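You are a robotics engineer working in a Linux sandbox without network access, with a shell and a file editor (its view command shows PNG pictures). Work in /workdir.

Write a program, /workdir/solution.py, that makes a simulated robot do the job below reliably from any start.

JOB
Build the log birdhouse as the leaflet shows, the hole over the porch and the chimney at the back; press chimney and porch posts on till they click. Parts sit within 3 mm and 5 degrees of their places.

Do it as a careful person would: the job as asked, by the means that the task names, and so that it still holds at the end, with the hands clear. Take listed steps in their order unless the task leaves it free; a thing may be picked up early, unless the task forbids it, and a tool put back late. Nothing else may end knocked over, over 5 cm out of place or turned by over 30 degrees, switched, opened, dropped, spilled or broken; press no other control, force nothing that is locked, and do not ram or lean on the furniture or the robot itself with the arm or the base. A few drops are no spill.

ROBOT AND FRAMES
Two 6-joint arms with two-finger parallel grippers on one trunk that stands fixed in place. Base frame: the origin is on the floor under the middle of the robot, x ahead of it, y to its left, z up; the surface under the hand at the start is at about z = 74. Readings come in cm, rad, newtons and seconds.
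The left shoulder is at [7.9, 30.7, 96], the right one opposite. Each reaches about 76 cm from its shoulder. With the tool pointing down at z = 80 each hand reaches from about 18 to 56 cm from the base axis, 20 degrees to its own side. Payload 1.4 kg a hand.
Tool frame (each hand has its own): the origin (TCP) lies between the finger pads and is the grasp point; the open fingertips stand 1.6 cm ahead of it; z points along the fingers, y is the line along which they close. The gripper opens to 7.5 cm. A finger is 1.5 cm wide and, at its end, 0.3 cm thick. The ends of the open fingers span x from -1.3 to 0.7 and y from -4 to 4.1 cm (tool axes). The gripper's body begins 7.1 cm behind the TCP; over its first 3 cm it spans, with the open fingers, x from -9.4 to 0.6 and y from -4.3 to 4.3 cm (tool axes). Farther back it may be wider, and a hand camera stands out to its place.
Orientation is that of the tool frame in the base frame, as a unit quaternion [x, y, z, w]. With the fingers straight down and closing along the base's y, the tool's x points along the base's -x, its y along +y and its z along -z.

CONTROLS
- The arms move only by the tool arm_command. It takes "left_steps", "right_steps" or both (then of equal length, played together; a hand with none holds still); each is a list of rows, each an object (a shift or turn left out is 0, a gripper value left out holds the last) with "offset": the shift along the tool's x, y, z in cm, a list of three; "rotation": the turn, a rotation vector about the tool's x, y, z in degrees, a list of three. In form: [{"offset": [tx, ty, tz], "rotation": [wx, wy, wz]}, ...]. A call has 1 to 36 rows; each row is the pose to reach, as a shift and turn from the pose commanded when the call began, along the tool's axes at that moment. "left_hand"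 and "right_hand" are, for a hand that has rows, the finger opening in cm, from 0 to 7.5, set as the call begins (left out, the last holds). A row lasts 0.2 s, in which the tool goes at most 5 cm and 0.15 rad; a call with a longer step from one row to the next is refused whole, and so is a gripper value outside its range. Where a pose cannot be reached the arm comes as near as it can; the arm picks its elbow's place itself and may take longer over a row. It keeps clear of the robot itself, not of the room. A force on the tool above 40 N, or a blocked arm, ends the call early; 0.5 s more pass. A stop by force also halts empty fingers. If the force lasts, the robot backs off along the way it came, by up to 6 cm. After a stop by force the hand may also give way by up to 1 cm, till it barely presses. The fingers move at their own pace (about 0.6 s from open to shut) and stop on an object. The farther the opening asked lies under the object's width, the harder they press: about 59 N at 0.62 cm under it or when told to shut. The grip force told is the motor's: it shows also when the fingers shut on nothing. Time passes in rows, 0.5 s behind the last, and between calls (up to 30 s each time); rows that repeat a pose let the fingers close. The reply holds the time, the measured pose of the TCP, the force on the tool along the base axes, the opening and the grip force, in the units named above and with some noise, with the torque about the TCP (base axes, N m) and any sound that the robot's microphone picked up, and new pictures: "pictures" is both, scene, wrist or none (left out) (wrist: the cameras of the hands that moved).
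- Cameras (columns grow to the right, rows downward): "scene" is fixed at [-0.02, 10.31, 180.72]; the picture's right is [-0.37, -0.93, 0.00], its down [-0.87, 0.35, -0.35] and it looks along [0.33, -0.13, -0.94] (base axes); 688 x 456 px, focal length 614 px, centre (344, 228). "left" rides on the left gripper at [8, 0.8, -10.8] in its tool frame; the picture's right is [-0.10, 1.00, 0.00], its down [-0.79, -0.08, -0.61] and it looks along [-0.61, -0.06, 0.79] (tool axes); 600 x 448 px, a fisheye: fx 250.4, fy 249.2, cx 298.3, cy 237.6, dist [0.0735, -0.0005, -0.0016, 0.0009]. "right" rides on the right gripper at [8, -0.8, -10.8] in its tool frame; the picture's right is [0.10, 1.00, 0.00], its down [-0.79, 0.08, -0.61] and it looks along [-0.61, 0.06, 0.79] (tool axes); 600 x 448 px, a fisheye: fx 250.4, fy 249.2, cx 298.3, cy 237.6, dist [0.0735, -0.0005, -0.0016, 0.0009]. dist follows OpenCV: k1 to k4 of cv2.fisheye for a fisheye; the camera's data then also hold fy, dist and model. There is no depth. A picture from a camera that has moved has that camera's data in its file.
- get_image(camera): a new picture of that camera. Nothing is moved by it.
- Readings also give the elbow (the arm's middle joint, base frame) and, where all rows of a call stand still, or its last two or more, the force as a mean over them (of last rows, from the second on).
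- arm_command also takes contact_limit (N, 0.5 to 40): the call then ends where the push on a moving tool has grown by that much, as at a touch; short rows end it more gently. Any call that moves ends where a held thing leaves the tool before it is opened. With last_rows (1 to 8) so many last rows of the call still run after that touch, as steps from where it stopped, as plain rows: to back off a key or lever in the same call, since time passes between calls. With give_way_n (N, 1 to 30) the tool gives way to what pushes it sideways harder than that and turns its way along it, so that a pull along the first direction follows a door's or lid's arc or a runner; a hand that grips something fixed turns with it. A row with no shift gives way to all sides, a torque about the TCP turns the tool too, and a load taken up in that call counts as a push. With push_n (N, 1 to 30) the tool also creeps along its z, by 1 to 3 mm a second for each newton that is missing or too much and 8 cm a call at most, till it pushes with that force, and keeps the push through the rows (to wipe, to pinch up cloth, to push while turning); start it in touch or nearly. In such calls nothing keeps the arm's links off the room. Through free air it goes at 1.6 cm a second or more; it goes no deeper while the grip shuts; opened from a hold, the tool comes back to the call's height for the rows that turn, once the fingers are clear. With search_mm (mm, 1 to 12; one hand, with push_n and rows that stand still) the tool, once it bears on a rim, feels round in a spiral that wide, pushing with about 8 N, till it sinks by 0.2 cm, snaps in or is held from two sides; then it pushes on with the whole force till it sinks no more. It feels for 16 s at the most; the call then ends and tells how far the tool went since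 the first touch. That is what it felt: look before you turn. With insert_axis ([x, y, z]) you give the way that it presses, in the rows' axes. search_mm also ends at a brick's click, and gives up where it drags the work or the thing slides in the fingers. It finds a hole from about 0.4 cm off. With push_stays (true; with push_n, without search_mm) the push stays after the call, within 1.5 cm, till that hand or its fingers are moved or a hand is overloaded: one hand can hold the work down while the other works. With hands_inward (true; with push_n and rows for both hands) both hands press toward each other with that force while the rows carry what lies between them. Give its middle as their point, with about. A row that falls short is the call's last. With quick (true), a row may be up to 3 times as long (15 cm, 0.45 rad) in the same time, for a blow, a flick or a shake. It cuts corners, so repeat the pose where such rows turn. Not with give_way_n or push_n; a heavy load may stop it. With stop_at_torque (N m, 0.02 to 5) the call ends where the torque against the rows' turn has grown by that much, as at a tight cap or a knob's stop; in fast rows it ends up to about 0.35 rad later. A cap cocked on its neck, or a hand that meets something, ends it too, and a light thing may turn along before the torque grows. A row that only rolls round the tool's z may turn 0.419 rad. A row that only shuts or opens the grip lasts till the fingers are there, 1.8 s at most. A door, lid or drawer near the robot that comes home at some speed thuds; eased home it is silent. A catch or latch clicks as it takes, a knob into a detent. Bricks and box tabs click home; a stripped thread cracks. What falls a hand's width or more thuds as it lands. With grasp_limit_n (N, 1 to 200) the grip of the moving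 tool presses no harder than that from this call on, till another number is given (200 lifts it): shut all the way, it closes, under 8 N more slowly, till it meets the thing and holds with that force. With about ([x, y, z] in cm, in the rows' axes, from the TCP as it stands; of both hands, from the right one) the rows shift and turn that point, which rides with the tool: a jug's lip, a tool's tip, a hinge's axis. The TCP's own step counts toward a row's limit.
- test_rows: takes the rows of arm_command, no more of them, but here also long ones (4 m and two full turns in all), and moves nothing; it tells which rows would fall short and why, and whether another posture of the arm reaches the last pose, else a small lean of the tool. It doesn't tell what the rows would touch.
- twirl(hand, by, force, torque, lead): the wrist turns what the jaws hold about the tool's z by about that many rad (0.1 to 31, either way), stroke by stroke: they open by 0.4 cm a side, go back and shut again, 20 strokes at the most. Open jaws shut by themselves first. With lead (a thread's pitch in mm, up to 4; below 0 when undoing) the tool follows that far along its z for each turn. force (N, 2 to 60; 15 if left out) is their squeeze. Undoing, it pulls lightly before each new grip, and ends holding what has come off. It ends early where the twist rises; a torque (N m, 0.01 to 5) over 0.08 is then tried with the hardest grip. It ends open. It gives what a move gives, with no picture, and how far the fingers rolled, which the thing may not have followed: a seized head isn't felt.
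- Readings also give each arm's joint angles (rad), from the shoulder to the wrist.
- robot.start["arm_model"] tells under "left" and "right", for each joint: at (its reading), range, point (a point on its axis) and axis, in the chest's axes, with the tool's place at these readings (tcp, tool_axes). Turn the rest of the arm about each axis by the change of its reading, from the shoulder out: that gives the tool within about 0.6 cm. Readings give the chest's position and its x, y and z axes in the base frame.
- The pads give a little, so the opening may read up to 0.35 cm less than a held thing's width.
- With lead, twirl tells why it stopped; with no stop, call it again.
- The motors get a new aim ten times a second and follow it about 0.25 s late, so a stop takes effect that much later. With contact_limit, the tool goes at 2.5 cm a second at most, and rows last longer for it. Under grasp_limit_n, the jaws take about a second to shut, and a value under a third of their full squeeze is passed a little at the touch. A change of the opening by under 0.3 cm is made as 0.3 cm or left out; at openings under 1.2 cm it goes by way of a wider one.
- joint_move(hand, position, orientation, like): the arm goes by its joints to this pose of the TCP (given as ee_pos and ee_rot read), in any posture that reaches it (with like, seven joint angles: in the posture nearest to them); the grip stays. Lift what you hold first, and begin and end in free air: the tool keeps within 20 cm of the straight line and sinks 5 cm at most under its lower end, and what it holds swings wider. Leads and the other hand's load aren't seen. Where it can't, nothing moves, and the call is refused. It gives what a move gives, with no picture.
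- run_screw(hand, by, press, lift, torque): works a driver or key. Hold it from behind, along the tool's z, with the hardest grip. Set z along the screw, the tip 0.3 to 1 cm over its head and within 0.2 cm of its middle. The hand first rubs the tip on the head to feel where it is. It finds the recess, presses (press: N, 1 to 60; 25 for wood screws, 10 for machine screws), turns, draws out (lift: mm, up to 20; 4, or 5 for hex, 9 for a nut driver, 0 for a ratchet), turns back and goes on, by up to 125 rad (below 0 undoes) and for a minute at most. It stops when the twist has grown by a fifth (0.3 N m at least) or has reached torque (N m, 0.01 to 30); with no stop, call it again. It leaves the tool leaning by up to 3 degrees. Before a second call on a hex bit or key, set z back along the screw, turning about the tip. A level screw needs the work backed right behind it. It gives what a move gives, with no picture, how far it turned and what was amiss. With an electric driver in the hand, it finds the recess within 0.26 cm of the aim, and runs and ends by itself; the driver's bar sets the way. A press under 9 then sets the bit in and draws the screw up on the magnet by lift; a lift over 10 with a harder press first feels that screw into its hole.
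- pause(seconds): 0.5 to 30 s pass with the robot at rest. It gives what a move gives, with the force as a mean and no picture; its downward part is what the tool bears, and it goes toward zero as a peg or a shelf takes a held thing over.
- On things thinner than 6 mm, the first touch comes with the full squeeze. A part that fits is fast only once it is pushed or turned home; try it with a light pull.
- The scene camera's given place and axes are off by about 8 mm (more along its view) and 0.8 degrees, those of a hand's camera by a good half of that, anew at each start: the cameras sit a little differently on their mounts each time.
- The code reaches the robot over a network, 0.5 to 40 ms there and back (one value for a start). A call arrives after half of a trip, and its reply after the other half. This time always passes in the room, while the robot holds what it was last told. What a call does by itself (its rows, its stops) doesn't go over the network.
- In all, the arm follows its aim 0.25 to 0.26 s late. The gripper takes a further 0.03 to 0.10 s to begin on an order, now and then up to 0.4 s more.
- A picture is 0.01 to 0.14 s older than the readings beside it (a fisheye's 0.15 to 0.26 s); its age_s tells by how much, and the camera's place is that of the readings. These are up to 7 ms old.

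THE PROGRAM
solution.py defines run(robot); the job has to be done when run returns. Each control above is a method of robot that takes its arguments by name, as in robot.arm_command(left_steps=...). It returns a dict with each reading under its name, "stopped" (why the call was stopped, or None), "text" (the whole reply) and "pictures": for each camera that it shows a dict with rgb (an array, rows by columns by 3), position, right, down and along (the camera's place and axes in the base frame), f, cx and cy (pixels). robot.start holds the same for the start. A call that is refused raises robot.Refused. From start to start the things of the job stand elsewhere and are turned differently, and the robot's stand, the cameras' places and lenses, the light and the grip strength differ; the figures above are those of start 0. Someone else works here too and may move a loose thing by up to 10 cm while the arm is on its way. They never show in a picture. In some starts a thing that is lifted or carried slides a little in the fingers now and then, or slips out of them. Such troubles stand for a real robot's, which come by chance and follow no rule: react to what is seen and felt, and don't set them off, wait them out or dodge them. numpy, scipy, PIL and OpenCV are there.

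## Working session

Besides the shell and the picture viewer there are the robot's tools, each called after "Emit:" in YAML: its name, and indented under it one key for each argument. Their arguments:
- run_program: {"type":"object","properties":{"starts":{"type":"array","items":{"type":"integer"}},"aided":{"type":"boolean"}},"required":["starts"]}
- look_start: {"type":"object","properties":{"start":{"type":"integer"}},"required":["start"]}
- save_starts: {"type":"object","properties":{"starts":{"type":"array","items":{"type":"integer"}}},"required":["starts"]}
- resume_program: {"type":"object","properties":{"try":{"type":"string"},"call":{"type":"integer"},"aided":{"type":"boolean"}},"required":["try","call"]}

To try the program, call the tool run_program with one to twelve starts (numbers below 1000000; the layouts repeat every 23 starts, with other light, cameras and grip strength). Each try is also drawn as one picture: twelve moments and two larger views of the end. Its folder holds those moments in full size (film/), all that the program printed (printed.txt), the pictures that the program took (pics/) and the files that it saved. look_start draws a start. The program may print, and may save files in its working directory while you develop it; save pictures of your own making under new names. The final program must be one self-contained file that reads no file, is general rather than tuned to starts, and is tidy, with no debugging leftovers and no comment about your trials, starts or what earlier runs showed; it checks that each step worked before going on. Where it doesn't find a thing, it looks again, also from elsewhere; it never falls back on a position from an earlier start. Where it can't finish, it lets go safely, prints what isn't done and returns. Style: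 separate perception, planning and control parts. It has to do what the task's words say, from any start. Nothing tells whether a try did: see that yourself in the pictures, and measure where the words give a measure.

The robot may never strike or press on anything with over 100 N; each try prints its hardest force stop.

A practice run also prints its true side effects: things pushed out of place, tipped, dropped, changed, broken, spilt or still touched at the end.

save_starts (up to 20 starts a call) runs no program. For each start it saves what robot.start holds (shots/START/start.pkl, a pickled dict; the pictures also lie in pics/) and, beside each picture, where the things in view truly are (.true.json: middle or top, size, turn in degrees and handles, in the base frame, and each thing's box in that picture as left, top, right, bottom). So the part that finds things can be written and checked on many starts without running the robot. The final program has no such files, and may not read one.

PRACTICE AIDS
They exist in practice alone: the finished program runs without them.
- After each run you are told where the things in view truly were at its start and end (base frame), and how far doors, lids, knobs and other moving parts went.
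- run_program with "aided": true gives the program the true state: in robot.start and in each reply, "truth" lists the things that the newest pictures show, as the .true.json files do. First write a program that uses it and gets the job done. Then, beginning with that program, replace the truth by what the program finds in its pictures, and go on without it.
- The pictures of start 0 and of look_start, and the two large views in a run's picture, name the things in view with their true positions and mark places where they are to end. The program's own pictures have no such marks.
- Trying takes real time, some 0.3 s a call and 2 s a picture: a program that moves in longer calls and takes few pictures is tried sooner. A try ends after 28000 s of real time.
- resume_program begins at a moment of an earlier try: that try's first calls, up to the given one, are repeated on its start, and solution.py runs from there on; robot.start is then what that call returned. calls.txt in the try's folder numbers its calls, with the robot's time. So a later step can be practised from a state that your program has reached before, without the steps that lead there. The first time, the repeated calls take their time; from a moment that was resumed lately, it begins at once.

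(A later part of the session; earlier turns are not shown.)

Emit:
run_program:
  starts: [0,5,7,8,9,10,11,13,15,16]
  aided: true

```text
start 0: the program ran to its end; ended at 1053 s after 726 calls; force stops 1, the hardest at 46 N; side effects: none; picture: runs/024_start0/film.png
truly, at the start (base frame, cm): birdhouse floor middle [41.3, -11.7, 79.4], turned -179.0 degrees; long plain log middle [27.5, 1.8, 75.0], turned 7.0 degrees; long plain log middle [46.9, 6.0, 75.0], turned -5.0 degrees; short plain log middle [24.7, -11.3, 75.0], turned -136.0 degrees; short plain log middle [31.8, -26.4, 75.0], turned -9.0 degrees; long plain log middle [28.5, 8.9, 75.0], turned 5.0 degrees; long plain log middle [47.1, 10.5, 75.0], turned -1.0 degrees; short green log middle [27.2, -32.1, 75.0], turned 7.0 degrees; short green log middle [33.6, -45.7, 75.0], turned -5.0 degrees; long green log middle [29.4, 14.7, 75.0], turned 6.0 degrees; long green log middle [47.0, 20.0, 75.0], turned -6.0 degrees; short plain log middle [30.2, -37.2, 75.0], turned 0.0 degrees; short plain log middle [29.7, -40.7, 75.0], turned 1.0 degrees; long plain log middle [28.0, 20.5, 75.0], turned -3.0 degrees; long plain log middle [47.5, 14.7, 75.0], turned -1.0 degrees; gable with a hole middle [26.7, 25.4, 77.7], turned 7.0 degrees
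truly, at the end (base frame, cm): birdhouse floor middle [40.2, -10.6, 79.4], turned 145.0 degrees; long plain log middle [41.2, -9.2, 78.6], turned -34.0 degrees; long plain log middle [36.3, -16.1, 78.6], turned -35.0 degrees; short plain log middle [43.4, -15.8, 81.6], turned -125.0 degrees; short plain log middle [34.3, -9.4, 77.6], turned 55.0 degrees; long plain log middle [36.4, -16.1, 82.6], turned -35.0 degrees; long plain log middle [41.2, -9.2, 76.6], turned -35.0 degrees; short green log middle [43.3, -15.8, 79.6], turned 56.0 degrees; short green log middle [34.3, -9.5, 79.6], turned 55.0 degrees; long green log middle [41.2, -9.2, 80.6], turned -35.0 degrees; long green log middle [36.5, -16.1, 80.6], turned -35.0 degrees; short plain log middle [43.4, -15.8, 77.6], turned 55.0 degrees; short plain log middle [34.3, -9.5, 81.6], turned 56.0 degrees; long plain log middle [41.1, -9.1, 82.6], turned -35.0 degrees; long plain log middle [36.4, -16.1, 76.6], turned -35.0 degrees; gable with a hole middle [41.3, -9.2, 87.2], turned -34.0 degrees
Setback: the left arm stopped: out of reach.
Setback: the left hand has no clear way.
Setback: the left hand has no clear way.
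Setback: the left arm stopped: stopped in row 4 (left hand): the force on the tool passed its limit at 46 N (the readings are from after the stop); the commanded pose is now the measured one.
Setback: the house does not look as expected.
Setback: the house is not found again.
Setback: the house is not found again.
Setback: the house is not found again.
Setback: the house is not found again.
Not in place: 1 x chimney, 2 x porch post
todo 3 calls 726 cpu 131

start 5: the program ran to its end; ended at 1350 s after 891 calls; force stops 0; side effects: none; picture: runs/024_start5/film.png
truly, at the start (base frame, cm): birdhouse floor middle [47.5, -7.0, 79.4], turned -81.0 degrees; long plain log middle [39.9, 6.6, 75.0], turned -3.0 degrees; long plain log middle [65.6, -6.9, 75.0], turned 71.0 degrees; short plain log middle [37.6, -23.8, 75.0], turned 1.0 degrees; short plain log middle [35.0, -28.1, 75.0], turned 180.0 degrees; long plain log middle [39.5, 10.5, 75.0], turned 0.0 degrees; long plain log middle [60.7, 9.6, 75.0], turned -8.0 degrees; short green log middle [38.0, -31.5, 75.0], turned 0.0 degrees; short green log middle [35.7, -46.5, 75.0], turned -4.0 degrees; long green log middle [43.2, 15.6, 75.0], turned 1.0 degrees; long green log middle [57.5, 20.5, 75.0], turned 0.0 degrees; short plain log middle [37.0, -35.9, 75.0], turned -1.0 degrees; short plain log middle [35.2, -42.1, 75.0], turned -4.0 degrees; long plain log middle [37.5, 20.1, 75.0], turned 3.0 degrees; long plain log middle [61.4, 15.8, 75.0], turned 171.0 degrees; gable with a hole middle [43.3, 25.6, 77.7], turned 10.0 degrees
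truly, at the end (base frame, cm): birdhouse floor middle [43.9, -7.8, 79.4], turned -59.0 degrees; long plain log middle [42.4, -8.7, 76.6], turned -60.0 degrees; long plain log middle [49.6, -4.5, 76.6], turned 121.0 degrees; short plain log middle [48.7, -11.3, 77.6], turned 31.0 degrees; short plain log middle [43.2, -1.8, 81.6], turned -150.0 degrees; long plain log middle [49.5, -4.4, 78.6], turned -60.0 degrees; long plain log middle [42.4, -8.6, 82.6], turned -59.0 degrees; short green log middle [43.2, -1.8, 79.6], turned 30.0 degrees; short green log middle [48.7, -11.3, 79.6], turned 31.0 degrees; long green log middle [42.4, -8.6, 80.6], turned -59.0 degrees; long green log middle [49.6, -4.4, 80.6], turned -60.0 degrees; short plain log middle [43.2, -1.8, 77.6], turned 31.0 degrees; short plain log middle [48.8, -11.2, 81.6], turned 30.0 degrees; long plain log middle [42.3, -8.7, 78.6], turned -59.0 degrees; long plain log middle [49.6, -4.4, 82.6], turned 120.0 degrees; gable with a hole middle [42.3, -8.6, 87.2], turned -59.0 degrees
Setback: the chimney lies otherwise than planned for.
Setback: the house does not look as expected.
Setback: the house does not look as expected.
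Setback: the house is not found again.
Setback: the house is not found again.
Setback: the house is not found again.
Setback: the house is not found again.
Setback: the house is not found again.
Setback: the house is not found again.
Setback: the house is not found again.
Not in place: 1 x porch post
todo 1 calls 891 cpu 202

start 7: the program ran to its end; ended at 1635 s after 1071 calls; force stops 0; side effects: none; picture: runs/024_start7/film.png
truly, at the start (base frame, cm): birdhouse floor middle [53.5, -5.8, 79.4], turned -95.0 degrees; long plain log middle [33.7, 0.6, 75.0], turned -89.0 degrees; long plain log middle [54.7, 8.4, 75.0], turned -12.0 degrees; short plain log middle [32.2, -12.1, 75.0], turned 1.0 degrees; short plain log middle [30.4, -19.5, 75.0], turned 10.0 degrees; long plain log middle [24.5, 9.0, 75.0], turned 85.0 degrees; long plain log middle [54.9, 15.2, 75.0], turned -3.0 degrees; short green log middle [34.3, -24.9, 75.0], turned -2.0 degrees; short green log middle [34.4, -42.3, 75.0], turned 21.0 degrees; long green log middle [32.7, 20.6, 75.0], turned 8.0 degrees; long green log middle [55.9, 25.7, 75.0], turned -8.0 degrees; short plain log middle [31.6, -30.9, 75.0], turned -6.0 degrees; short plain log middle [31.3, -36.0, 75.0], turned 2.0 degrees; long plain log middle [34.5, 25.5, 75.0], turned 0.0 degrees; long plain log middle [55.7, 20.0, 75.0], turned 6.0 degrees; gable with a hole middle [34.3, 30.9, 77.7], turned -15.0 degrees
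truly, at the end (base frame, cm): birdhouse floor middle [50.0, -2.6, 79.4], turned -50.0 degrees; long plain log middle [33.7, 0.6, 75.0], turned -89.0 degrees; long plain log middle [48.6, -3.9, 76.6], turned -50.0 degrees; short plain log middle [48.3, 3.1, 77.6], turned 40.0 degrees; short plain log middle [30.4, -19.5, 75.0], turned 10.0 degrees; long plain log middle [51.1, -43.6, 75.0], turned 0.0 degrees; long plain log middle [55.0, 1.6, 76.6], turned -49.0 degrees; short green log middle [34.3, -24.9, 75.0], turned -2.0 degrees; short green log middle [34.4, -42.3, 75.0], turned 21.0 degrees; long green log middle [32.7, 20.6, 75.0], turned 8.0 degrees; long green log middle [55.9, 25.7, 75.0], turned -8.0 degrees; short plain log middle [55.4, -5.2, 77.6], turned 41.0 degrees; short plain log middle [31.3, -36.0, 75.0], turned 2.0 degrees; long plain log middle [34.5, 25.5, 75.0], turned 0.0 degrees; long plain log middle [53.8, 13.7, 75.0], turned -30.0 degrees; gable with a hole middle [34.3, 30.9, 77.7], turned -15.0 degrees
Setback: the left arm stopped: stopped in row 5 (left hand): the held thing left the tool; the commanded pose is now the measured one.
Setback: the long plain log does not go on.
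Setback: the long plain log does not go on.
Setback: the long plain log does not go on.
Setback: the long plain log does not go on.
Setback: the long plain log does not go on.
Setback: the long plain log did not stay where it was put.
Setback: a long plain log is not found.
Setback: a long plain log is not found.
Not in place: 4 x long plain log, 2 x short green log, 2 x long green log, 2 x short plain log, 1 x plain gable, 1 x gable with a hole, 1 x roof, 1 x chimney, 2 x porch post
todo 16 calls 1071 cpu 354

start 8: the program ran to its end; ended at 3004 s after 1917 calls; force stops 0; side effects: none; picture: runs/024_start8/film.png
truly, at the start (base frame, cm): birdhouse floor middle [54.2, -11.4, 79.4], turned -74.0 degrees; long plain log middle [34.7, -0.3, 75.0], turned 76.0 degrees; long plain log middle [51.1, 3.7, 75.0], turned 9.0 degrees; short plain log middle [37.6, -16.8, 75.0], turned 79.0 degrees; short plain log middle [40.8, -27.1, 75.0], turned 4.0 degrees; long plain log middle [39.4, 10.5, 75.0], turned 4.0 degrees; long plain log middle [59.4, 8.9, 75.0], turned 1.0 degrees; short green log middle [35.5, -32.7, 75.0], turned 1.0 degrees; short green log middle [36.9, -47.8, 75.0], turned -16.0 degrees; long green log middle [39.7, 15.4, 75.0], turned 2.0 degrees; long green log middle [60.9, 20.8, 75.0], turned 1.0 degrees; short plain log middle [38.5, -37.0, 75.0], turned -5.0 degrees; short plain log middle [35.7, -42.0, 75.0], turned -3.0 degrees; long plain log middle [41.9, 20.7, 75.0], turned 5.0 degrees; long plain log middle [60.5, 13.7, 75.0], turned 2.0 degrees; gable with a hole middle [39.9, 26.1, 77.7], turned 8.0 degrees
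truly, at the end (base frame, cm): birdhouse floor middle [44.2, -6.0, 79.4], turned -62.0 degrees; long plain log middle [42.6, -6.8, 82.6], turned 118.0 degrees; long plain log middle [50.0, -3.0, 76.6], turned -62.0 degrees; short plain log middle [43.8, -0.1, 81.6], turned 28.0 degrees; short plain log middle [48.9, -9.8, 77.6], turned 27.0 degrees; long plain log middle [50.1, -3.0, 78.6], turned -62.0 degrees; short green log middle [43.8, 0.0, 79.6], turned 28.0 degrees; short green log middle [48.8, -9.9, 79.6], turned 28.0 degrees; long green log middle [50.1, -3.0, 80.6], turned -63.0 degrees; long green log middle [42.6, -6.9, 80.6], turned -63.0 degrees; short plain log middle [43.9, -0.1, 77.6], turned 27.0 degrees; short plain log middle [49.0, -9.8, 81.6], turned 28.0 degrees; long plain log middle [42.6, -6.9, 76.6], turned -63.0 degrees; long plain log middle [42.6, -7.0, 78.6], turned -62.0 degrees; gable with a hole middle [42.6, -6.8, 87.2], turned -62.0 degrees; birdhouse roof middle [46.3, -4.9, 88.7], turned -62.0 degrees
Setback: the long plain log did not stay where it was put.
Setback: a long plain log is not where it was.
Setback: a porch post is not where it was.
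Setback: a long plain log is not where it was.
Setback: the right arm stopped: stopped in row 8 (right hand): the held thing left the tool; the commanded pose is now the measured one.
Setback: a gable with a hole is not where it was.
Setback: a chimney is not found.
Setback: a chimney is not found.
Setback: a chimney is not found.
Setback: a chimney is not found.
Setback: a chimney is not found.
Setback: a chimney is not found.
Setback: a chimney is not found.
Setback: a chimney is not found.
Not in place: 1 x chimney, 2 x porch post
todo 3 calls 1917 cpu 585

start 9: the program ran to its end; ended at 808 s after 562 calls; force stops 0; side effects: none; picture: runs/024_start9/film.png
truly, at the start (base frame, cm): birdhouse floor middle [49.5, -8.2, 79.4], turned -91.0 degrees; long plain log middle [32.7, 3.3, 75.0], turned -99.0 degrees; long plain log middle [56.7, 7.9, 75.0], turned -17.0 degrees; short plain log middle [25.9, -8.1, 75.0], turned 110.0 degrees; short plain log middle [32.1, -22.0, 75.0], turned -3.0 degrees; long plain log middle [34.8, 15.6, 75.0], turned 5.0 degrees; long plain log middle [54.1, 14.7, 75.0], turned -5.0 degrees; short green log middle [33.0, -26.5, 75.0], turned 0.0 degrees; short green log middle [35.8, -42.8, 75.0], turned -1.0 degrees; long green log middle [35.3, 21.8, 75.0], turned 1.0 degrees; long green log middle [53.0, 25.5, 75.0], turned 1.0 degrees; short plain log middle [35.3, -30.6, 75.0], turned 179.0 degrees; short plain log middle [31.3, -36.5, 75.0], turned 9.0 degrees; long plain log middle [35.0, 28.6, 75.0], turned -9.0 degrees; long plain log middle [56.3, 19.9, 75.0], turned -1.0 degrees; gable with a hole middle [33.0, 35.1, 77.7], turned -13.0 degrees
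truly, at the end (base frame, cm): birdhouse floor middle [45.9, -4.7, 79.4], turned -68.0 degrees; long plain log middle [52.0, -2.2, 82.6], turned -68.0 degrees; long plain log middle [52.1, -2.2, 78.6], turned -68.0 degrees; short plain log middle [46.1, 1.3, 81.6], turned -158.0 degrees; short plain log middle [46.1, 1.3, 77.6], turned 22.0 degrees; long plain log middle [44.2, -5.3, 78.6], turned -68.0 degrees; long plain log middle [44.2, -5.3, 76.6], turned -68.0 degrees; short green log middle [50.2, -8.8, 79.6], turned 22.0 degrees; short green log middle [46.1, 1.4, 79.6], turned 22.0 degrees; long green log middle [44.2, -5.3, 80.6], turned -68.0 degrees; long green log middle [52.1, -2.2, 80.6], turned -68.0 degrees; short plain log middle [50.2, -8.8, 77.6], turned -158.0 degrees; short plain log middle [50.2, -8.9, 81.6], turned 22.0 degrees; long plain log middle [44.3, -5.3, 82.6], turned -68.0 degrees; long plain log middle [52.0, -2.2, 76.6], turned -68.0 degrees; gable with a hole middle [44.3, -5.2, 87.2], turned -68.0 degrees
Setback: a short plain log is not where it was.
Setback: the right hand has no clear way.
Setback: the right hand has no clear way.
Setback: the right hand has no clear way.
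Setback: the right hand has no clear way.
Setback: the right hand has no clear way.
Setback: the right hand has no clear way.
Setback: the right hand has no clear way.
Setback: the right hand has no clear way.
Not in place: 1 x roof, 1 x chimney, 2 x porch post
todo 4 calls 562 cpu 108

start 10: the program ran to its end; ended at 1562 s after 1047 calls; force stops 0; side effects: none; picture: runs/024_start10/film.png
truly, at the start (base frame, cm): birdhouse floor middle [51.7, -5.4, 79.4], turned 2.0 degrees; long plain log middle [33.5, 9.2, 75.0], turned -7.0 degrees; long plain log middle [51.0, 10.7, 75.0], turned -2.0 degrees; short plain log middle [32.7, -9.9, 75.0], turned -80.0 degrees; short plain log middle [30.8, -20.6, 75.0], turned 3.0 degrees; long plain log middle [34.5, 15.5, 75.0], turned 0.0 degrees; long plain log middle [52.5, 15.5, 75.0], turned 0.0 degrees; short green log middle [30.7, -27.5, 75.0], turned -3.0 degrees; short green log middle [32.5, -46.9, 75.0], turned 6.0 degrees; long green log middle [34.5, 20.5, 75.0], turned 0.0 degrees; long green log middle [54.3, 26.5, 75.0], turned 2.0 degrees; short plain log middle [30.3, -31.8, 75.0], turned -1.0 degrees; short plain log middle [30.5, -39.2, 75.0], turned 18.0 degrees; long plain log middle [36.5, 25.1, 75.0], turned -3.0 degrees; long plain log middle [51.9, 19.9, 75.0], turned -3.0 degrees; gable with a hole middle [35.5, 31.3, 77.7], turned 15.0 degrees
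truly, at the end (base frame, cm): birdhouse floor middle [48.6, -3.5, 79.4], turned -20.0 degrees; long plain log middle [48.0, -5.2, 78.6], turned -20.0 degrees; short plain log middle [54.6, -3.2, 77.6], turned -110.0 degrees; short plain log middle [44.3, 0.7, 77.6], turned 70.0 degrees; long plain log middle [48.0, -5.2, 82.6], turned -21.0 degrees; long plain log middle [47.9, -5.2, 76.6], turned -20.0 degrees; short green log middle [44.3, 0.7, 79.6], turned 70.0 degrees; short green log middle [54.6, -3.2, 79.6], turned 70.0 degrees; long green log middle [48.0, -5.2, 80.6], turned -20.0 degrees; short plain log middle [54.5, -3.2, 81.6], turned 70.0 degrees; short plain log middle [44.2, 0.6, 81.6], turned 69.0 degrees; long plain log middle [50.9, 2.6, 82.6], turned -20.0 degrees; long plain log middle [50.9, 2.6, 76.6], turned -20.0 degrees; gable with a hole middle [48.1, -5.2, 87.2], turned -20.0 degrees; birdhouse roof middle [50.1, 0.2, 88.9], turned -20.0 degrees; porch post middle [50.6, -12.5, 78.0], turned 96.0 degrees
Setback: a porch post is not where it was.
Setback: the right hand has no clear way.
Setback: the right hand has no clear way.
Setback: the right hand has no clear way.
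Setback: the porch post has slid too far in the hand.
Setback: the porch post has slid too far in the hand.
Setback: the porch post has slid too far in the hand.
Setback: the porch post did not stay where it was put.
The birdhouse is built.
todo 0 calls 1047 cpu 226

start 11: the program ran to its end; ended at 1573 s after 1017 calls; force stops 2, the hardest at 41 N; side effects: none; picture: runs/024_start11/film.png
truly, at the start (base frame, cm): birdhouse floor middle [56.0, -6.2, 79.4], turned 8.0 degrees; long plain log middle [39.0, 8.6, 75.0], turned 1.0 degrees; long plain log middle [57.8, 9.6, 75.0], turned -8.0 degrees; short plain log middle [34.2, -15.3, 75.0], turned -176.0 degrees; short plain log middle [38.9, -22.1, 75.0], turned -5.0 degrees; long plain log middle [40.2, 14.8, 75.0], turned 0.0 degrees; long plain log middle [57.4, 15.1, 75.0], turned 3.0 degrees; short green log middle [38.7, -27.8, 75.0], turned 1.0 degrees; short green log middle [38.7, -41.0, 75.0], turned 3.0 degrees; long green log middle [38.7, 19.3, 75.0], turned -3.0 degrees; long green log middle [58.8, 24.9, 75.0], turned 0.0 degrees; short plain log middle [37.7, -32.5, 75.0], turned -3.0 degrees; short plain log middle [38.8, -36.5, 75.0], turned 0.0 degrees; long plain log middle [37.3, 25.0, 75.0], turned -3.0 degrees; long plain log middle [57.9, 21.1, 75.0], turned 1.0 degrees; gable with a hole middle [39.1, 29.8, 77.7], turned -3.0 degrees
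truly, at the end (base frame, cm): birdhouse floor middle [46.3, -2.7, 79.4], turned -38.0 degrees; long plain log middle [45.3, -4.1, 82.6], turned -38.0 degrees; long plain log middle [45.2, -4.1, 78.6], turned -38.0 degrees; short plain log middle [52.2, -4.2, 81.6], turned -128.0 degrees; short plain log middle [52.1, -4.2, 77.6], turned 52.0 degrees; long plain log middle [45.2, -4.1, 76.6], turned -38.0 degrees; short green log middle [52.2, -4.1, 79.6], turned 52.0 degrees; short green log middle [43.5, 2.7, 79.6], turned 52.0 degrees; long green log middle [45.2, -4.1, 80.6], turned -38.0 degrees; short plain log middle [43.5, 2.6, 81.6], turned 52.0 degrees; short plain log middle [43.5, 2.6, 77.6], turned 52.0 degrees; long plain log middle [50.5, 2.4, 82.6], turned -38.0 degrees; gable with a hole middle [45.2, -4.1, 87.2], turned -38.0 degrees; birdhouse roof middle [47.8, -0.9, 88.7], turned -38.0 degrees; porch post middle [45.5, -11.9, 78.0], turned -132.0 degrees; porch post middle [37.6, -5.8, 78.0], turned 176.0 degrees
Setback: a short plain log is not where it was.
Setback: the right hand has no clear way.
Setback: the right arm stopped: stopped in row 6 (right hand): the force on the tool passed its limit at 41 N (the readings are from after the stop); the commanded pose is now the measured one.
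Setback: the right arm stopped: stopped in row 9 (right hand): the force on the tool passed its limit at 41 N (the readings are from after the stop); the commanded pose is now the measured one.
Setback: a roof is not where it was.
Setback: the left hand has no clear way.
Setback: the left hand has no clear way.
Setback: the left hand has no clear way.
The birdhouse is built.
todo 0 calls 1017 cpu 243

start 13: the program ran to its end; ended at 409 s after 116 calls; force stops 0; side effects: none; picture: runs/024_start13/film.png
truly, at the start (base frame, cm): birdhouse floor middle [56.0, -12.5, 79.4], turned 99.0 degrees; long plain log middle [36.2, -9.2, 75.0], turned -39.0 degrees; long plain log middle [53.6, 0.5, 75.0], turned 0.0 degrees; short plain log middle [36.2, -24.1, 75.0], turned 153.0 degrees; short plain log middle [35.5, -31.6, 75.0], turned -8.0 degrees; long plain log middle [38.4, 5.8, 75.0], turned 2.0 degrees; long plain log middle [56.2, 5.9, 75.0], turned 7.0 degrees; short green log middle [40.0, -37.5, 75.0], turned -3.0 degrees; short green log middle [35.8, -52.8, 75.0], turned 7.0 degrees; long green log middle [39.1, 10.8, 75.0], turned -5.0 degrees; long green log middle [63.4, 16.8, 75.0], turned -7.0 degrees; short plain log middle [37.1, -42.1, 75.0], turned 0.0 degrees; short plain log middle [36.4, -45.8, 75.0], turned -2.0 degrees; long plain log middle [40.4, 15.3, 75.0], turned -2.0 degrees; long plain log middle [59.3, 10.7, 75.0], turned -1.0 degrees; gable with a hole middle [40.9, 25.6, 77.7], turned -28.0 degrees
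truly, at the end (base frame, cm): birdhouse floor middle [56.0, -12.5, 79.4], turned 99.0 degrees; long plain log middle [36.2, -9.2, 75.0], turned -39.0 degrees; long plain log middle [60.7, 33.2, 75.0], turned 60.0 degrees; short plain log middle [36.2, -24.1, 75.0], turned 153.0 degrees; short plain log middle [35.5, -31.6, 75.0], turned -8.0 degrees; long plain log middle [38.4, 5.8, 75.0], turned 2.0 degrees; long plain log middle [56.2, 5.9, 75.0], turned 7.0 degrees; short green log middle [40.0, -37.5, 75.0], turned -3.0 degrees; short green log middle [35.8, -52.8, 75.0], turned 7.0 degrees; long green log middle [39.1, 10.8, 75.0], turned -5.0 degrees; long green log middle [63.4, 16.8, 75.0], turned -7.0 degrees; short plain log middle [37.1, -42.1, 75.0], turned 0.0 degrees; short plain log middle [36.4, -45.8, 75.0], turned -2.0 degrees; long plain log middle [40.4, 15.3, 75.0], turned -2.0 degrees; long plain log middle [59.3, 10.7, 75.0], turned -1.0 degrees; gable with a hole middle [40.9, 25.6, 77.7], turned -28.0 degrees
Setback: the floor could not be brought within reach.
Setback: the floor could not be brought within reach.
Setback: the floor could not be brought within reach.
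Setback: the floor could not be brought within reach.
Setback: the floor could not be brought within reach.
Setback: the floor could not be brought within reach.
Setback: the floor could not be brought within reach.
Setback: the floor could not be brought within reach.
Not in place: 6 x long plain log, 4 x short plain log, 2 x short green log, 2 x long green log, 1 x plain gable, 1 x gable with a hole, 1 x roof, 1 x chimney, 2 x porch post
todo 20 calls 116 cpu 418

start 15: the program ran to its end; ended at 218 s after 109 calls; force stops 0; side effects: none; picture: runs/024_start15/film.png
truly, at the start (base frame, cm): birdhouse floor middle [55.0, 2.8, 79.4], turned -90.0 degrees; long plain log middle [45.2, 15.7, 75.0], turned 6.0 degrees; long plain log middle [62.4, 14.8, 75.0], turned 3.0 degrees; short plain log middle [48.7, -11.2, 75.0], turned -6.0 degrees; short plain log middle [45.2, -17.6, 75.0], turned 2.0 degrees; long plain log middle [44.8, 21.3, 75.0], turned 2.0 degrees; long plain log middle [62.5, 20.5, 75.0], turned 0.0 degrees; short green log middle [40.8, -22.0, 75.0], turned 1.0 degrees; short green log middle [40.6, -38.1, 75.0], turned -14.0 degrees; long green log middle [44.5, 26.2, 75.0], turned 1.0 degrees; long green log middle [62.5, 30.5, 75.0], turned 0.0 degrees; short plain log middle [46.4, -26.8, 75.0], turned -1.0 degrees; short plain log middle [46.0, -31.6, 75.0], turned 173.0 degrees; long plain log middle [44.5, 30.5, 75.0], turned 0.0 degrees; long plain log middle [62.5, 25.5, 75.0], turned 0.0 degrees; gable with a hole middle [44.5, 34.9, 77.7], turned 4.0 degrees
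truly, at the end (base frame, cm): birdhouse floor middle [55.0, 2.8, 79.4], turned -90.0 degrees; long plain log middle [45.2, 15.7, 75.0], turned 6.0 degrees; long plain log middle [62.4, 14.8, 75.0], turned 3.0 degrees; short plain log middle [48.7, -11.2, 75.0], turned -6.0 degrees; short plain log middle [45.2, -17.6, 75.0], turned 2.0 degrees; long plain log middle [44.8, 21.3, 75.0], turned 2.0 degrees; long plain log middle [62.5, 20.5, 75.0], turned 0.0 degrees; short green log middle [40.8, -22.0, 75.0], turned 1.0 degrees; short green log middle [40.6, -38.1, 75.0], turned -14.0 degrees; long green log middle [44.5, 26.2, 75.0], turned 1.0 degrees; long green log middle [62.5, 30.5, 75.0], turned 0.0 degrees; short plain log middle [46.4, -26.8, 75.0], turned -1.0 degrees; short plain log middle [46.0, -31.6, 75.0], turned 173.0 degrees; long plain log middle [44.5, 30.5, 75.0], turned 0.0 degrees; long plain log middle [62.5, 25.5, 75.0], turned 0.0 degrees; gable with a hole middle [44.5, 34.9, 77.7], turned 4.0 degrees
Setback: no hand can get hold of the floor.
Setback: no hand can get hold of the floor.
Setback: no hand can get hold of the floor.
Setback: no hand can get hold of the floor.
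Setback: no hand can get hold of the floor.
Setback: no hand can get hold of the floor.
Setback: no hand can get hold of the floor.
Setback: no hand can get hold of the floor.
Not in place: 6 x long plain log, 4 x short plain log, 2 x short green log, 2 x long green log, 1 x plain gable, 1 x gable with a hole, 1 x roof, 1 x chimney, 2 x porch post
todo 20 calls 109 cpu 104

start 16: the program ran to its end; ended at 219 s after 118 calls; force stops 0; side effects: none; picture: runs/024_start16/film.png
truly, at the start (base frame, cm): birdhouse floor middle [60.0, -14.0, 79.4], turned -76.0 degrees; long plain log middle [44.1, 0.5, 75.0], turned -1.0 degrees; long plain log middle [61.8, 0.9, 75.0], turned -1.0 degrees; short plain log middle [40.5, -20.6, 75.0], turned 111.0 degrees; short plain log middle [46.1, -31.6, 75.0], turned -6.0 degrees; long plain log middle [42.1, 4.9, 75.0], turned 2.0 degrees; long plain log middle [62.4, 5.3, 75.0], turned -1.0 degrees; short green log middle [44.0, -38.3, 75.0], turned 9.0 degrees; short green log middle [48.8, -52.9, 75.0], turned -1.0 degrees; long green log middle [43.2, 11.2, 75.0], turned -6.0 degrees; long green log middle [72.2, 17.0, 75.0], turned -14.0 degrees; short plain log middle [39.8, -43.1, 75.0], turned 2.0 degrees; short plain log middle [45.8, -48.0, 75.0], turned 5.0 degrees; long plain log middle [44.6, 16.2, 75.0], turned 4.0 degrees; long plain log middle [62.6, 10.3, 75.0], turned 3.0 degrees; gable with a hole middle [49.6, 22.2, 77.7], turned -1.0 degrees
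truly, at the end (base frame, cm): birdhouse floor middle [60.0, -14.0, 79.4], turned -76.0 degrees; long plain log middle [44.1, 0.5, 75.0], turned -1.0 degrees; long plain log middle [61.8, 0.9, 75.0], turned -1.0 degrees; short plain log middle [34.9, -33.5, 75.0], turned 90.0 degrees; short plain log middle [46.1, -31.6, 75.0], turned -6.0 degrees; long plain log middle [42.1, 4.9, 75.0], turned 2.0 degrees; long plain log middle [62.4, 5.3, 75.0], turned -1.0 degrees; short green log middle [44.0, -38.3, 75.0], turned 9.0 degrees; short green log middle [48.8, -52.9, 75.0], turned -1.0 degrees; long green log middle [43.2, 11.2, 75.0], turned -6.0 degrees; long green log middle [72.2, 17.0, 75.0], turned -14.0 degrees; short plain log middle [39.8, -43.1, 75.0], turned 2.0 degrees; short plain log middle [45.8, -48.0, 75.0], turned 5.0 degrees; long plain log middle [44.6, 16.2, 75.0], turned 4.0 degrees; long plain log middle [62.6, 10.3, 75.0], turned 3.0 degrees; gable with a hole middle [49.6, 22.2, 77.7], turned -1.0 degrees
Setback: no hand can get hold of the floor.
Setback: no hand can get hold of the floor.
Setback: no hand can get hold of the floor.
Setback: no hand can get hold of the floor.
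Setback: no hand can get hold of the floor.
Setback: no hand can get hold of the floor.
Setback: no hand can get hold of the floor.
Setback: no hand can get hold of the floor.
Not in place: 6 x long plain log, 4 x short plain log, 2 x short green log, 2 x long green log, 1 x plain gable, 1 x gable with a hole, 1 x roof, 1 x chimney, 2 x porch post
todo 20 calls 118 cpu 87
```

```bash
cd /workdir; grep -h "TEST" runs/024_start*/log.txt | sed -E 's/^\[[0-9]+ [0-9]+s\] +//' | cut -c1-330 | awk '!s[substr($0,1,90)]++' | head -16; grep -c TEST runs/024_start*/log.txt | tr '\n' ' '; grep -h "out of reach" runs/024_start0/log.txt | head -2 | cut -c1-400
```

```text
TEST left hand would fall short: row 4 (row 4: joint 6 at its end (1 is at the shoulder); short by 1.3 cm and 2.234 rad; another posture of the arm reaches the last pose) 4
TEST right hand would fall short: row 2 (row 2: the arm would meet the robot's body; short by 0.8 cm and 0.035 rad; no clear posture reaches the last pose from here; it does with the tool turned by [-0.209, 0.14, -0.07] rad about the base axes) 2
TEST right hand would fall short: row 4 (row 4: joint 6 at its end (1 is at the shoulder); short by 1.6 cm and 2.531 rad; another posture of the arm reaches the last pose) 4
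TEST left hand would fall short: row 6 (row 6: joint 6 at its end (1 is at the shoulder); short by 4.0 cm and 3.159 rad; another posture of the arm reaches the last pose) 6
TEST left hand would fall short: row 5 (row 5: joint 6 at its end (1 is at the shoulder); short by 5.5 cm and 3.334 rad; another posture of the arm reaches the last pose) 6
TEST right hand would fall short: row 4, 5 (row 4: joint 4 at its end (1 is at the shoulder); short by 2.0 cm and 2.845 rad; another posture of the arm reaches the last pose) 5
TEST right hand would fall short: row 4, 5, 6 (row 4: joint 6 at its end (1 is at the shoulder); short by 2.4 cm and 2.548 rad; another posture of the arm reaches the last pose) 6
runs/024_start0/log.txt:2 runs/024_start10/log.txt:2 runs/024_start11/log.txt:2 runs/024_start13/log.txt:0 runs/024_start15/log.txt:0 runs/024_start16/log.txt:0 runs/024_start5/log.txt:0 runs/024_start7/log.txt:4 runs/024_start8/log.txt:0 runs/024_start9/log.txt:8 [92 142s]    cmd left 5 {} w 3.7 F [0.7, -0.6, 0.1]  left hand out of reach, approached as far as the arm can: row 3 (row 3: the arm would meet the robot's body; short by 0.3 cm and 0.0 rad)
[93 143s] TROUBLE Trouble the left arm stopped: out of reach
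```

```bash
cd /workdir && cat > show <<'E'
#!/bin/bash
# show RUN FROM TO [extra-exclude]
awk -F'[][ ]' -v a=$2 -v b=$3 '$2>=a && $2<=b' /workdir/runs/$1/log.txt | grep -vE "glide miss|settle|STEP|look (left|right)|cmd .*\]  $|${4:-XXXX}" | sed -E 's/ +/ /g; s/ [0-9]+s\]/]/; s/ [0-9.]+s$//' | cut -c1-${W:-140}
E
chmod +x show; grep -E "TROUBLE" runs/024_start0/log.txt | cut -c1-100; ./show 024_start0 640 680 "TEST"
```

```text
[93 143s] TROUBLE Trouble the left arm stopped: out of reach
[605 893s] TROUBLE Trouble the left hand has no clear way
[611 896s] TROUBLE Trouble the left hand has no clear way
[627 918s] TROUBLE Trouble the left arm stopped: stopped in row 4 (left hand): the force on the tool
[654 963s] TROUBLE HouseMoved the house does not look as expected
[670 984s] TROUBLE Trouble the house is not found again
[684 999s] TROUBLE Trouble the house is not found again
[698 1014s] TROUBLE Trouble the house is not found again
[712 1029s] TROUBLE Trouble the house is not found again
[640] cmd left 27 {'left_hand': 7.5} w 7.5 F [-0.7, -0.5, -0.1] stops so far: 1, the hardest at 46 N
[641] part chimney sup 0.88/125 [ 0.15 -0.03 0.12 0.03 0.17 -0.68]
[643] cmd left 16 {} w 7.5 F [0.5, -1.2, -0.7] stops so far: 1, the hardest at 46 N
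[645] cmd right 28 {'right_hand': 4.2} w 4.26 F [-0.3, 0.2, 0.4] stops so far: 1, the hardest at 46 N
[646] part chimney sup 0.85/160 [ 0.05 -0.34 0.06 -0.03 0.15 -0.08]
[647] cmd right 4 {} w 4.26 F [-0.1, 1.1, 0.4] stops so far: 1, the hardest at 46 N
[648] cmd right 5 {} w 4.26 F [0.1, 0.2, 0.3] stops so far: 1, the hardest at 46 N
[649] cmd right 3 {} w 4.26 F [-0.7, -1.1, 1.5] stops so far: 1, the hardest at 46 N
[650] cmd right 2 {'right_hand': 0.0} w 2.35 F [0.9, 0.2, 1.2] stops so far: 1, the hardest at 46 N
[651] cmd right 6 {} w 2.35 F [0.7, 0.8, -1.0] stops so far: 1, the hardest at 46 N
[651] insert 17 right [ 36. -15.] pitch 50 w2.5/4.2 c0.2
[653] cmd right 19 {} w 2.35 F [1.0, 1.1, 0.4] stops so far: 1, the hardest at 46 N
[653] probe 0.2
[654] held sup 0.81/48 [ 0.17 -0.05 0.11 0.18 0.04 -0.56]
[654] house sup 0.23/544 [ 0.39 -0.34 -0.1 0.09 -0.11 0.36]
[654] TROUBLE HouseMoved the house does not look as expected
[655] cmd right 3 {} w 2.35 F [0.1, 0.7, 0.7] stops so far: 1, the hardest at 46 N
[656] cmd right 2 {} w 2.35 F [0.0, -1.0, -1.1] stops so far: 1, the hardest at 46 N
[656] look_at [39.52 -9.85 77. ] (30,)
[658] cmd right 17 {} w 2.35 F [1.2, -0.2, 0.3] stops so far: 1, the hardest at 46 N
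[660] cmd left 27 {'left_hand': 7.5} w 7.5 F [0.8, 1.3, -0.3] stops so far: 1, the hardest at 46 N
[663] cmd left 8 {'left_hand': 7.5} w 7.5 F [0.5, -0.3, -0.3] stops so far: 1, the hardest at 46 N
[664] look_at [39.52 -9.85 77. ] (36,)
[666] cmd left 8 {'left_hand': 7.5} w 7.5 F [-1.4, 0.2, 0.1] stops so far: 1, the hardest at 46 N
[669] cmd left 8 {'left_hand': 7.5} w 7.5 F [1.3, -0.7, 0.4] stops so far: 1, the hardest at 46 N
[670] TROUBLE Trouble the house is not found again
[671] cmd left 3 {} w 7.5 F [0.0, -0.8, -0.2] stops so far: 1, the hardest at 46 N
[672] cmd left 2 {} w 7.5 F [0.8, 0.2, 1.0] stops so far: 1, the hardest at 46 N
[672] look_at [39.52 -9.85 77. ] (30,)
[674] cmd left 8 {'left_hand': 7.5} w 7.5 F [-0.9, 1.9, -0.5] stops so far: 1, the hardest at 46 N
[677] cmd left 8 {'left_hand': 7.5} w 7.5 F [0.7, -1.0, -0.2] stops so far: 1, the hardest at 46 N
[678] look_at [39.52 -9.85 77. ] (36,)
[680] cmd left 8 {'left_hand': 7.5} w 7.5 F [0.0, -0.5, -0.3] stops so far: 1, the hardest at 46 N
```

```bash
cd /workdir && sed -i 's/cmd .\*\\]  \$|/cmd .*\\]  (stops so.*)?$|/' show && ./show 024_start0 574 640 "TEST|misfit"; awk -F'[][ ]' '$2>=622 && $2<=628' runs/024_start0/log.txt | cut -c1-170
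```

```text
[574] house sup 0.75/929 [-0.01 -0.05 0.03 0.21 -0.11 0.34]
[574] SEAT 15 sup 0.82/133 [] [-0.06 0.02 0.07 0.35 -0.11 0.13]
[574] pick roof right [ 52.1 -39.7] pitch 20 w1.8/3.5 c0.7
[579] part roof sup 0.83/438 [-0.02 -0.25 0.24 -0.3 -0.14 -0.06]
[584] insert 16 right [ 38.1 -12. ] pitch 20 w1.8/3.5 c0.3
[588] held sup 0.77/386 [-0.08 0.05 -0.15 -0.05 0.05 -0.1 ]
[588] house sup 0.83/375 [ 0.24 -0.01 -0.03 0.2 -0.02 0.12]
[591] held sup 0.79/383 [ 0.04 0.02 -0.01 0.02 -0.12 -0.02]
[591] house sup 0.79/367 [-0.1 0.14 -0.05 0.19 0.01 0.22]
[595] held sup 0.81/381 [-0.01 -0. 0.01 -0.03 -0.14 -0.11]
[595] house sup 0.75/321 [-0.01 -0.03 -0.01 0.22 -0.02 -0.04]
[599] house sup 0.82/601 [-0.08 0.05 -0.05 -0.24 0.22 -0.3 ]
[599] SEAT 16 sup 0.83/450 [] [ 0.05 0.05 -0.05 -0.15 0.18 0.01]
[599] pick chimney left [59.4 30.7] pitch -33 w2.5/4.2 c3.4
[599] look_at [59.42 30.66 75.18] (19, 1, <function Builder.pick.<locals>.<lambda> at 0x7f0ebe9dff60>)
[604] part chimney sup 0.72/204 [-0.14 0.02 0.19 0.11 -0.09 0.12]
[605] TROUBLE Trouble the left hand has no clear way
[607] pick chimney left [59.3 30.7] pitch -33 w2.5/4.2 c5.4
[607] look_at [59.28 30.68 75.18] (19, 1, <function Builder.pick.<locals>.<lambda> at 0x7f0ebe9d76a0>)
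[610] part chimney sup 0.71/204 [ 0.04 0.04 0.21 0.09 -0.04 -0.15]
[611] TROUBLE Trouble the left hand has no clear way
[613] pick chimney left [59.3 30.7] pitch 33 w2.5/4.2 c0.8
[616] part chimney sup 0.59/140 [ 0.08 -0.03 0.18 0.15 0.01 0.44]
[621] set_down left [37. 9.] pitch 33 w2.5/4.2 c0.2
[626] cmd left 6 {} w 2.3 F [-6.0, 3.5, 16.1] stopped in row 4 (left hand): the force on the tool passed its limit at 46 N (the readings are
[627] TROUBLE Trouble the left arm stopped: stopped in row 4 (left hand): the force on the tool passed its limit at 46 N (the readings are f
[630] held sup 0.51/43 [ 0.37 -0.02 0.11 0.45 16.28 -0.52]
[630] set_down left [32. 11.5] pitch -39 w2.4/4.1 c0.4
[634] cmd left 6 {} w 2.3 F [-0.7, 1.1, 1.2] the left forearm leant on something, up to 8 N | stops so far: 1, the hardest at 46 N
[635] cmd left 5 {} w 2.3 F [-1.8, 1.4, 3.7] the left forearm leant on something, up to 7 N | stops so far: 1, the hardest at 46 N
[636] cmd left 2 {'left_hand': 4.09} w 4.09 F [-2.1, 0.5, 0.8] the left forearm leant on something, up to 6 N | stops so far: 1, the hardest
[637] cmd left 6 {} w 4.09 F [0.0, -0.2, 0.1] the left forearm leant on something, up to 5 N | stops so far: 1, the hardest at 46 N
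[638] part chimney sup 0.93/74 [ 0.08 0.88 -0.01 -0.02 0. -0.73]
[638] pick chimney right [32.1 12.4] pitch 50 w2.5/4.2 c0.1
[638] look_at [32.08 12.38 75.84] (19, 1, <function Builder.pick.<locals>.<lambda> at 0x7f0ed5c03c40>)
[624 914s]    look left [36.48  9.38 79.28]
[625 916s]      glide miss [ 0.03  0.11  0.41  0.21 -0.14  0.1 ] F [-9.1, 5.9, 24.0]
[626 917s]    cmd left 6 {} w 2.3 F [-6.0, 3.5, 16.1] stopped in row 4 (left hand): the force on the tool passed its limit at 46 N (the readings are from after the stop);
[627 918s] TROUBLE Trouble the left arm stopped: stopped in row 4 (left hand): the force on the tool passed its limit at 46 N (the readings are from after the stop); the 
[628 919s]    cmd left 3 {} w 2.3 F [-0.9, 0.3, 1.9]  stops so far: 1, the hardest at 46 N
```

View /workdir/runs/024_start0/film.png

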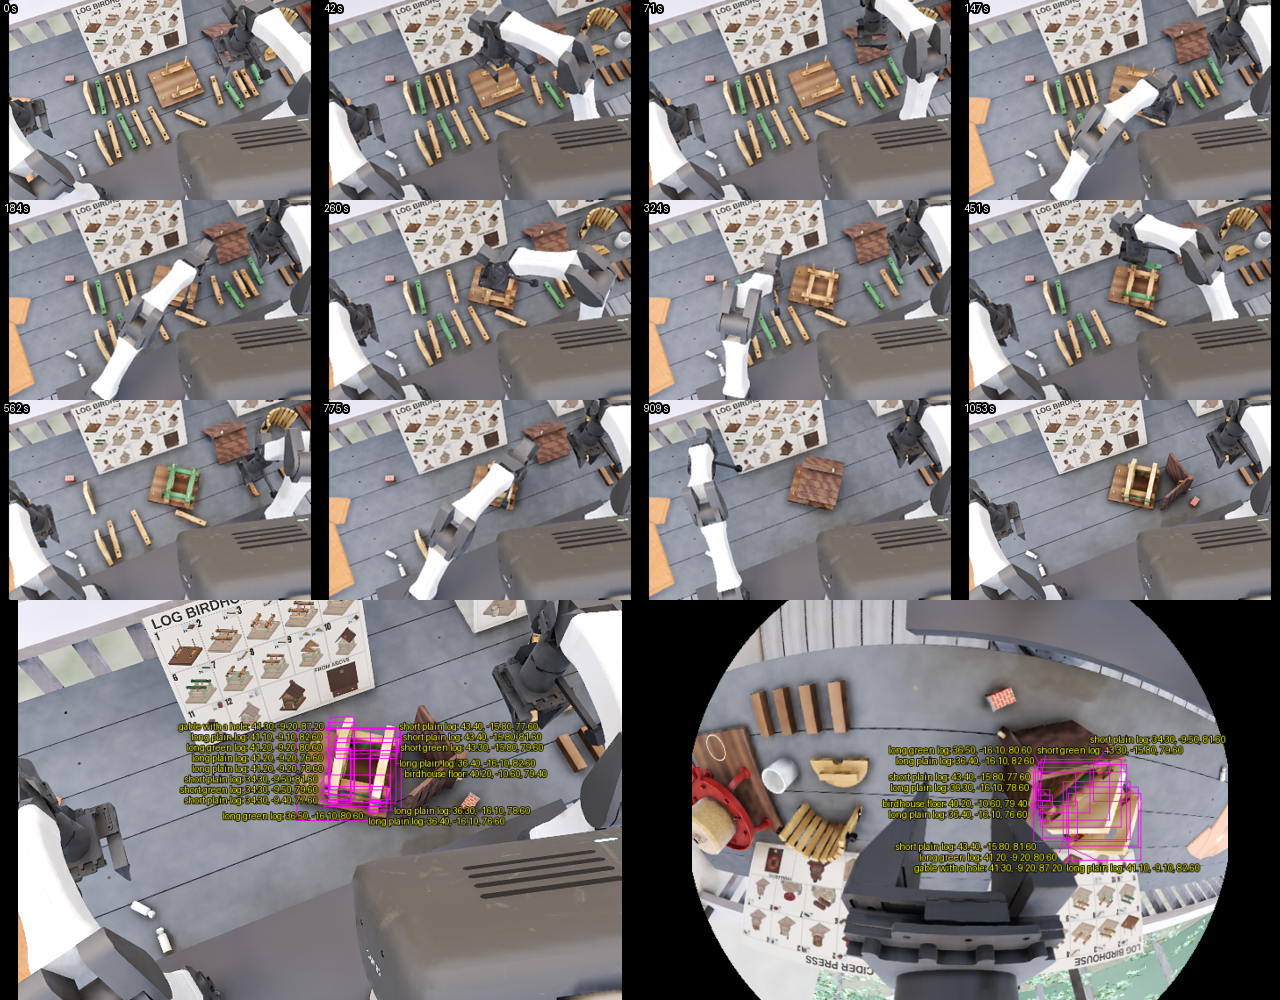

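```bash
cd /workdir && ls && wc -l src/*.py dev/*.py && ls runs 2>/dev/null | tail -30; cat show; cat /tmp/e.py
```

```text
build
dev
pics
py
runs
shots
show
solution.py
src
start0
   240 src/10_geometry.py
   173 src/20_kit.py
   181 src/30_robot.py
   816 src/40_perception.py
   544 src/50_planning.py
   150 src/60_control.py
   540 src/70_job.py
   104 dev/ba0.py
    42 dev/cal.py
    42 dev/closeup_solution.py
    17 dev/crop.py
    33 dev/dry.py
    33 dev/ex.py
    22 dev/exp.py
    51 dev/fingerfit.py
    99 dev/hooks.py
    28 dev/kfit.py
    38 dev/kfit2.py
    74 dev/kin.py
    54 dev/lib.py
    49 dev/mod0.py
    13 dev/mont.py
    38 dev/pf.py
    41 dev/pf2.py
    12 dev/survey_solution.py
   118 dev/vis0.py
  3552 total
013_start0
014_start0
015_start0
016_start0
017_start0
018_start1
018_start2
019_start1
019_start2
019_start3
019_start4
020_start1
021_start1
022_start1
023_start1
023_start2
023_start3
023_start4
023_start5
023_start6
024_start0
024_start10
024_start11
024_start13
024_start15
024_start16
024_start5
024_start7
024_start8
024_start9
#!/bin/bash
# show RUN FROM TO [extra-exclude]
awk -F'[][ ]' -v a=$2 -v b=$3 '$2>=a && $2<=b' /workdir/runs/$1/log.txt | grep -vE "glide miss|settle|STEP|look (left|right)|cmd .*\]  (stops so.*)?$|${4:-XXXX}" | sed -E 's/ +/ /g; s/ [0-9]+s\]/]/; s/ [0-9.]+s$//' | cut -c1-${W:-140}
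import sys
def sub(f,a,b,n=1):
    p='/workdir/'+f; s=open(p).read(); assert s.count(a)==n,(f,a[:60],s.count(a)); open(p,'w').write(s.replace(a,b))
def between(f,a,b,new):
    p='/workdir/'+f; s=open(p).read(); i=s.index(a); j=s.index(b,i); open(p,'w').write(s[:i]+new+s[j:])
G,K,R,P,L,C,J,H=['src/10_geometry.py','src/20_kit.py','src/30_robot.py','src/40_perception.py','src/50_planning.py','src/60_control.py','src/70_job.py','dev/hooks.py']
```

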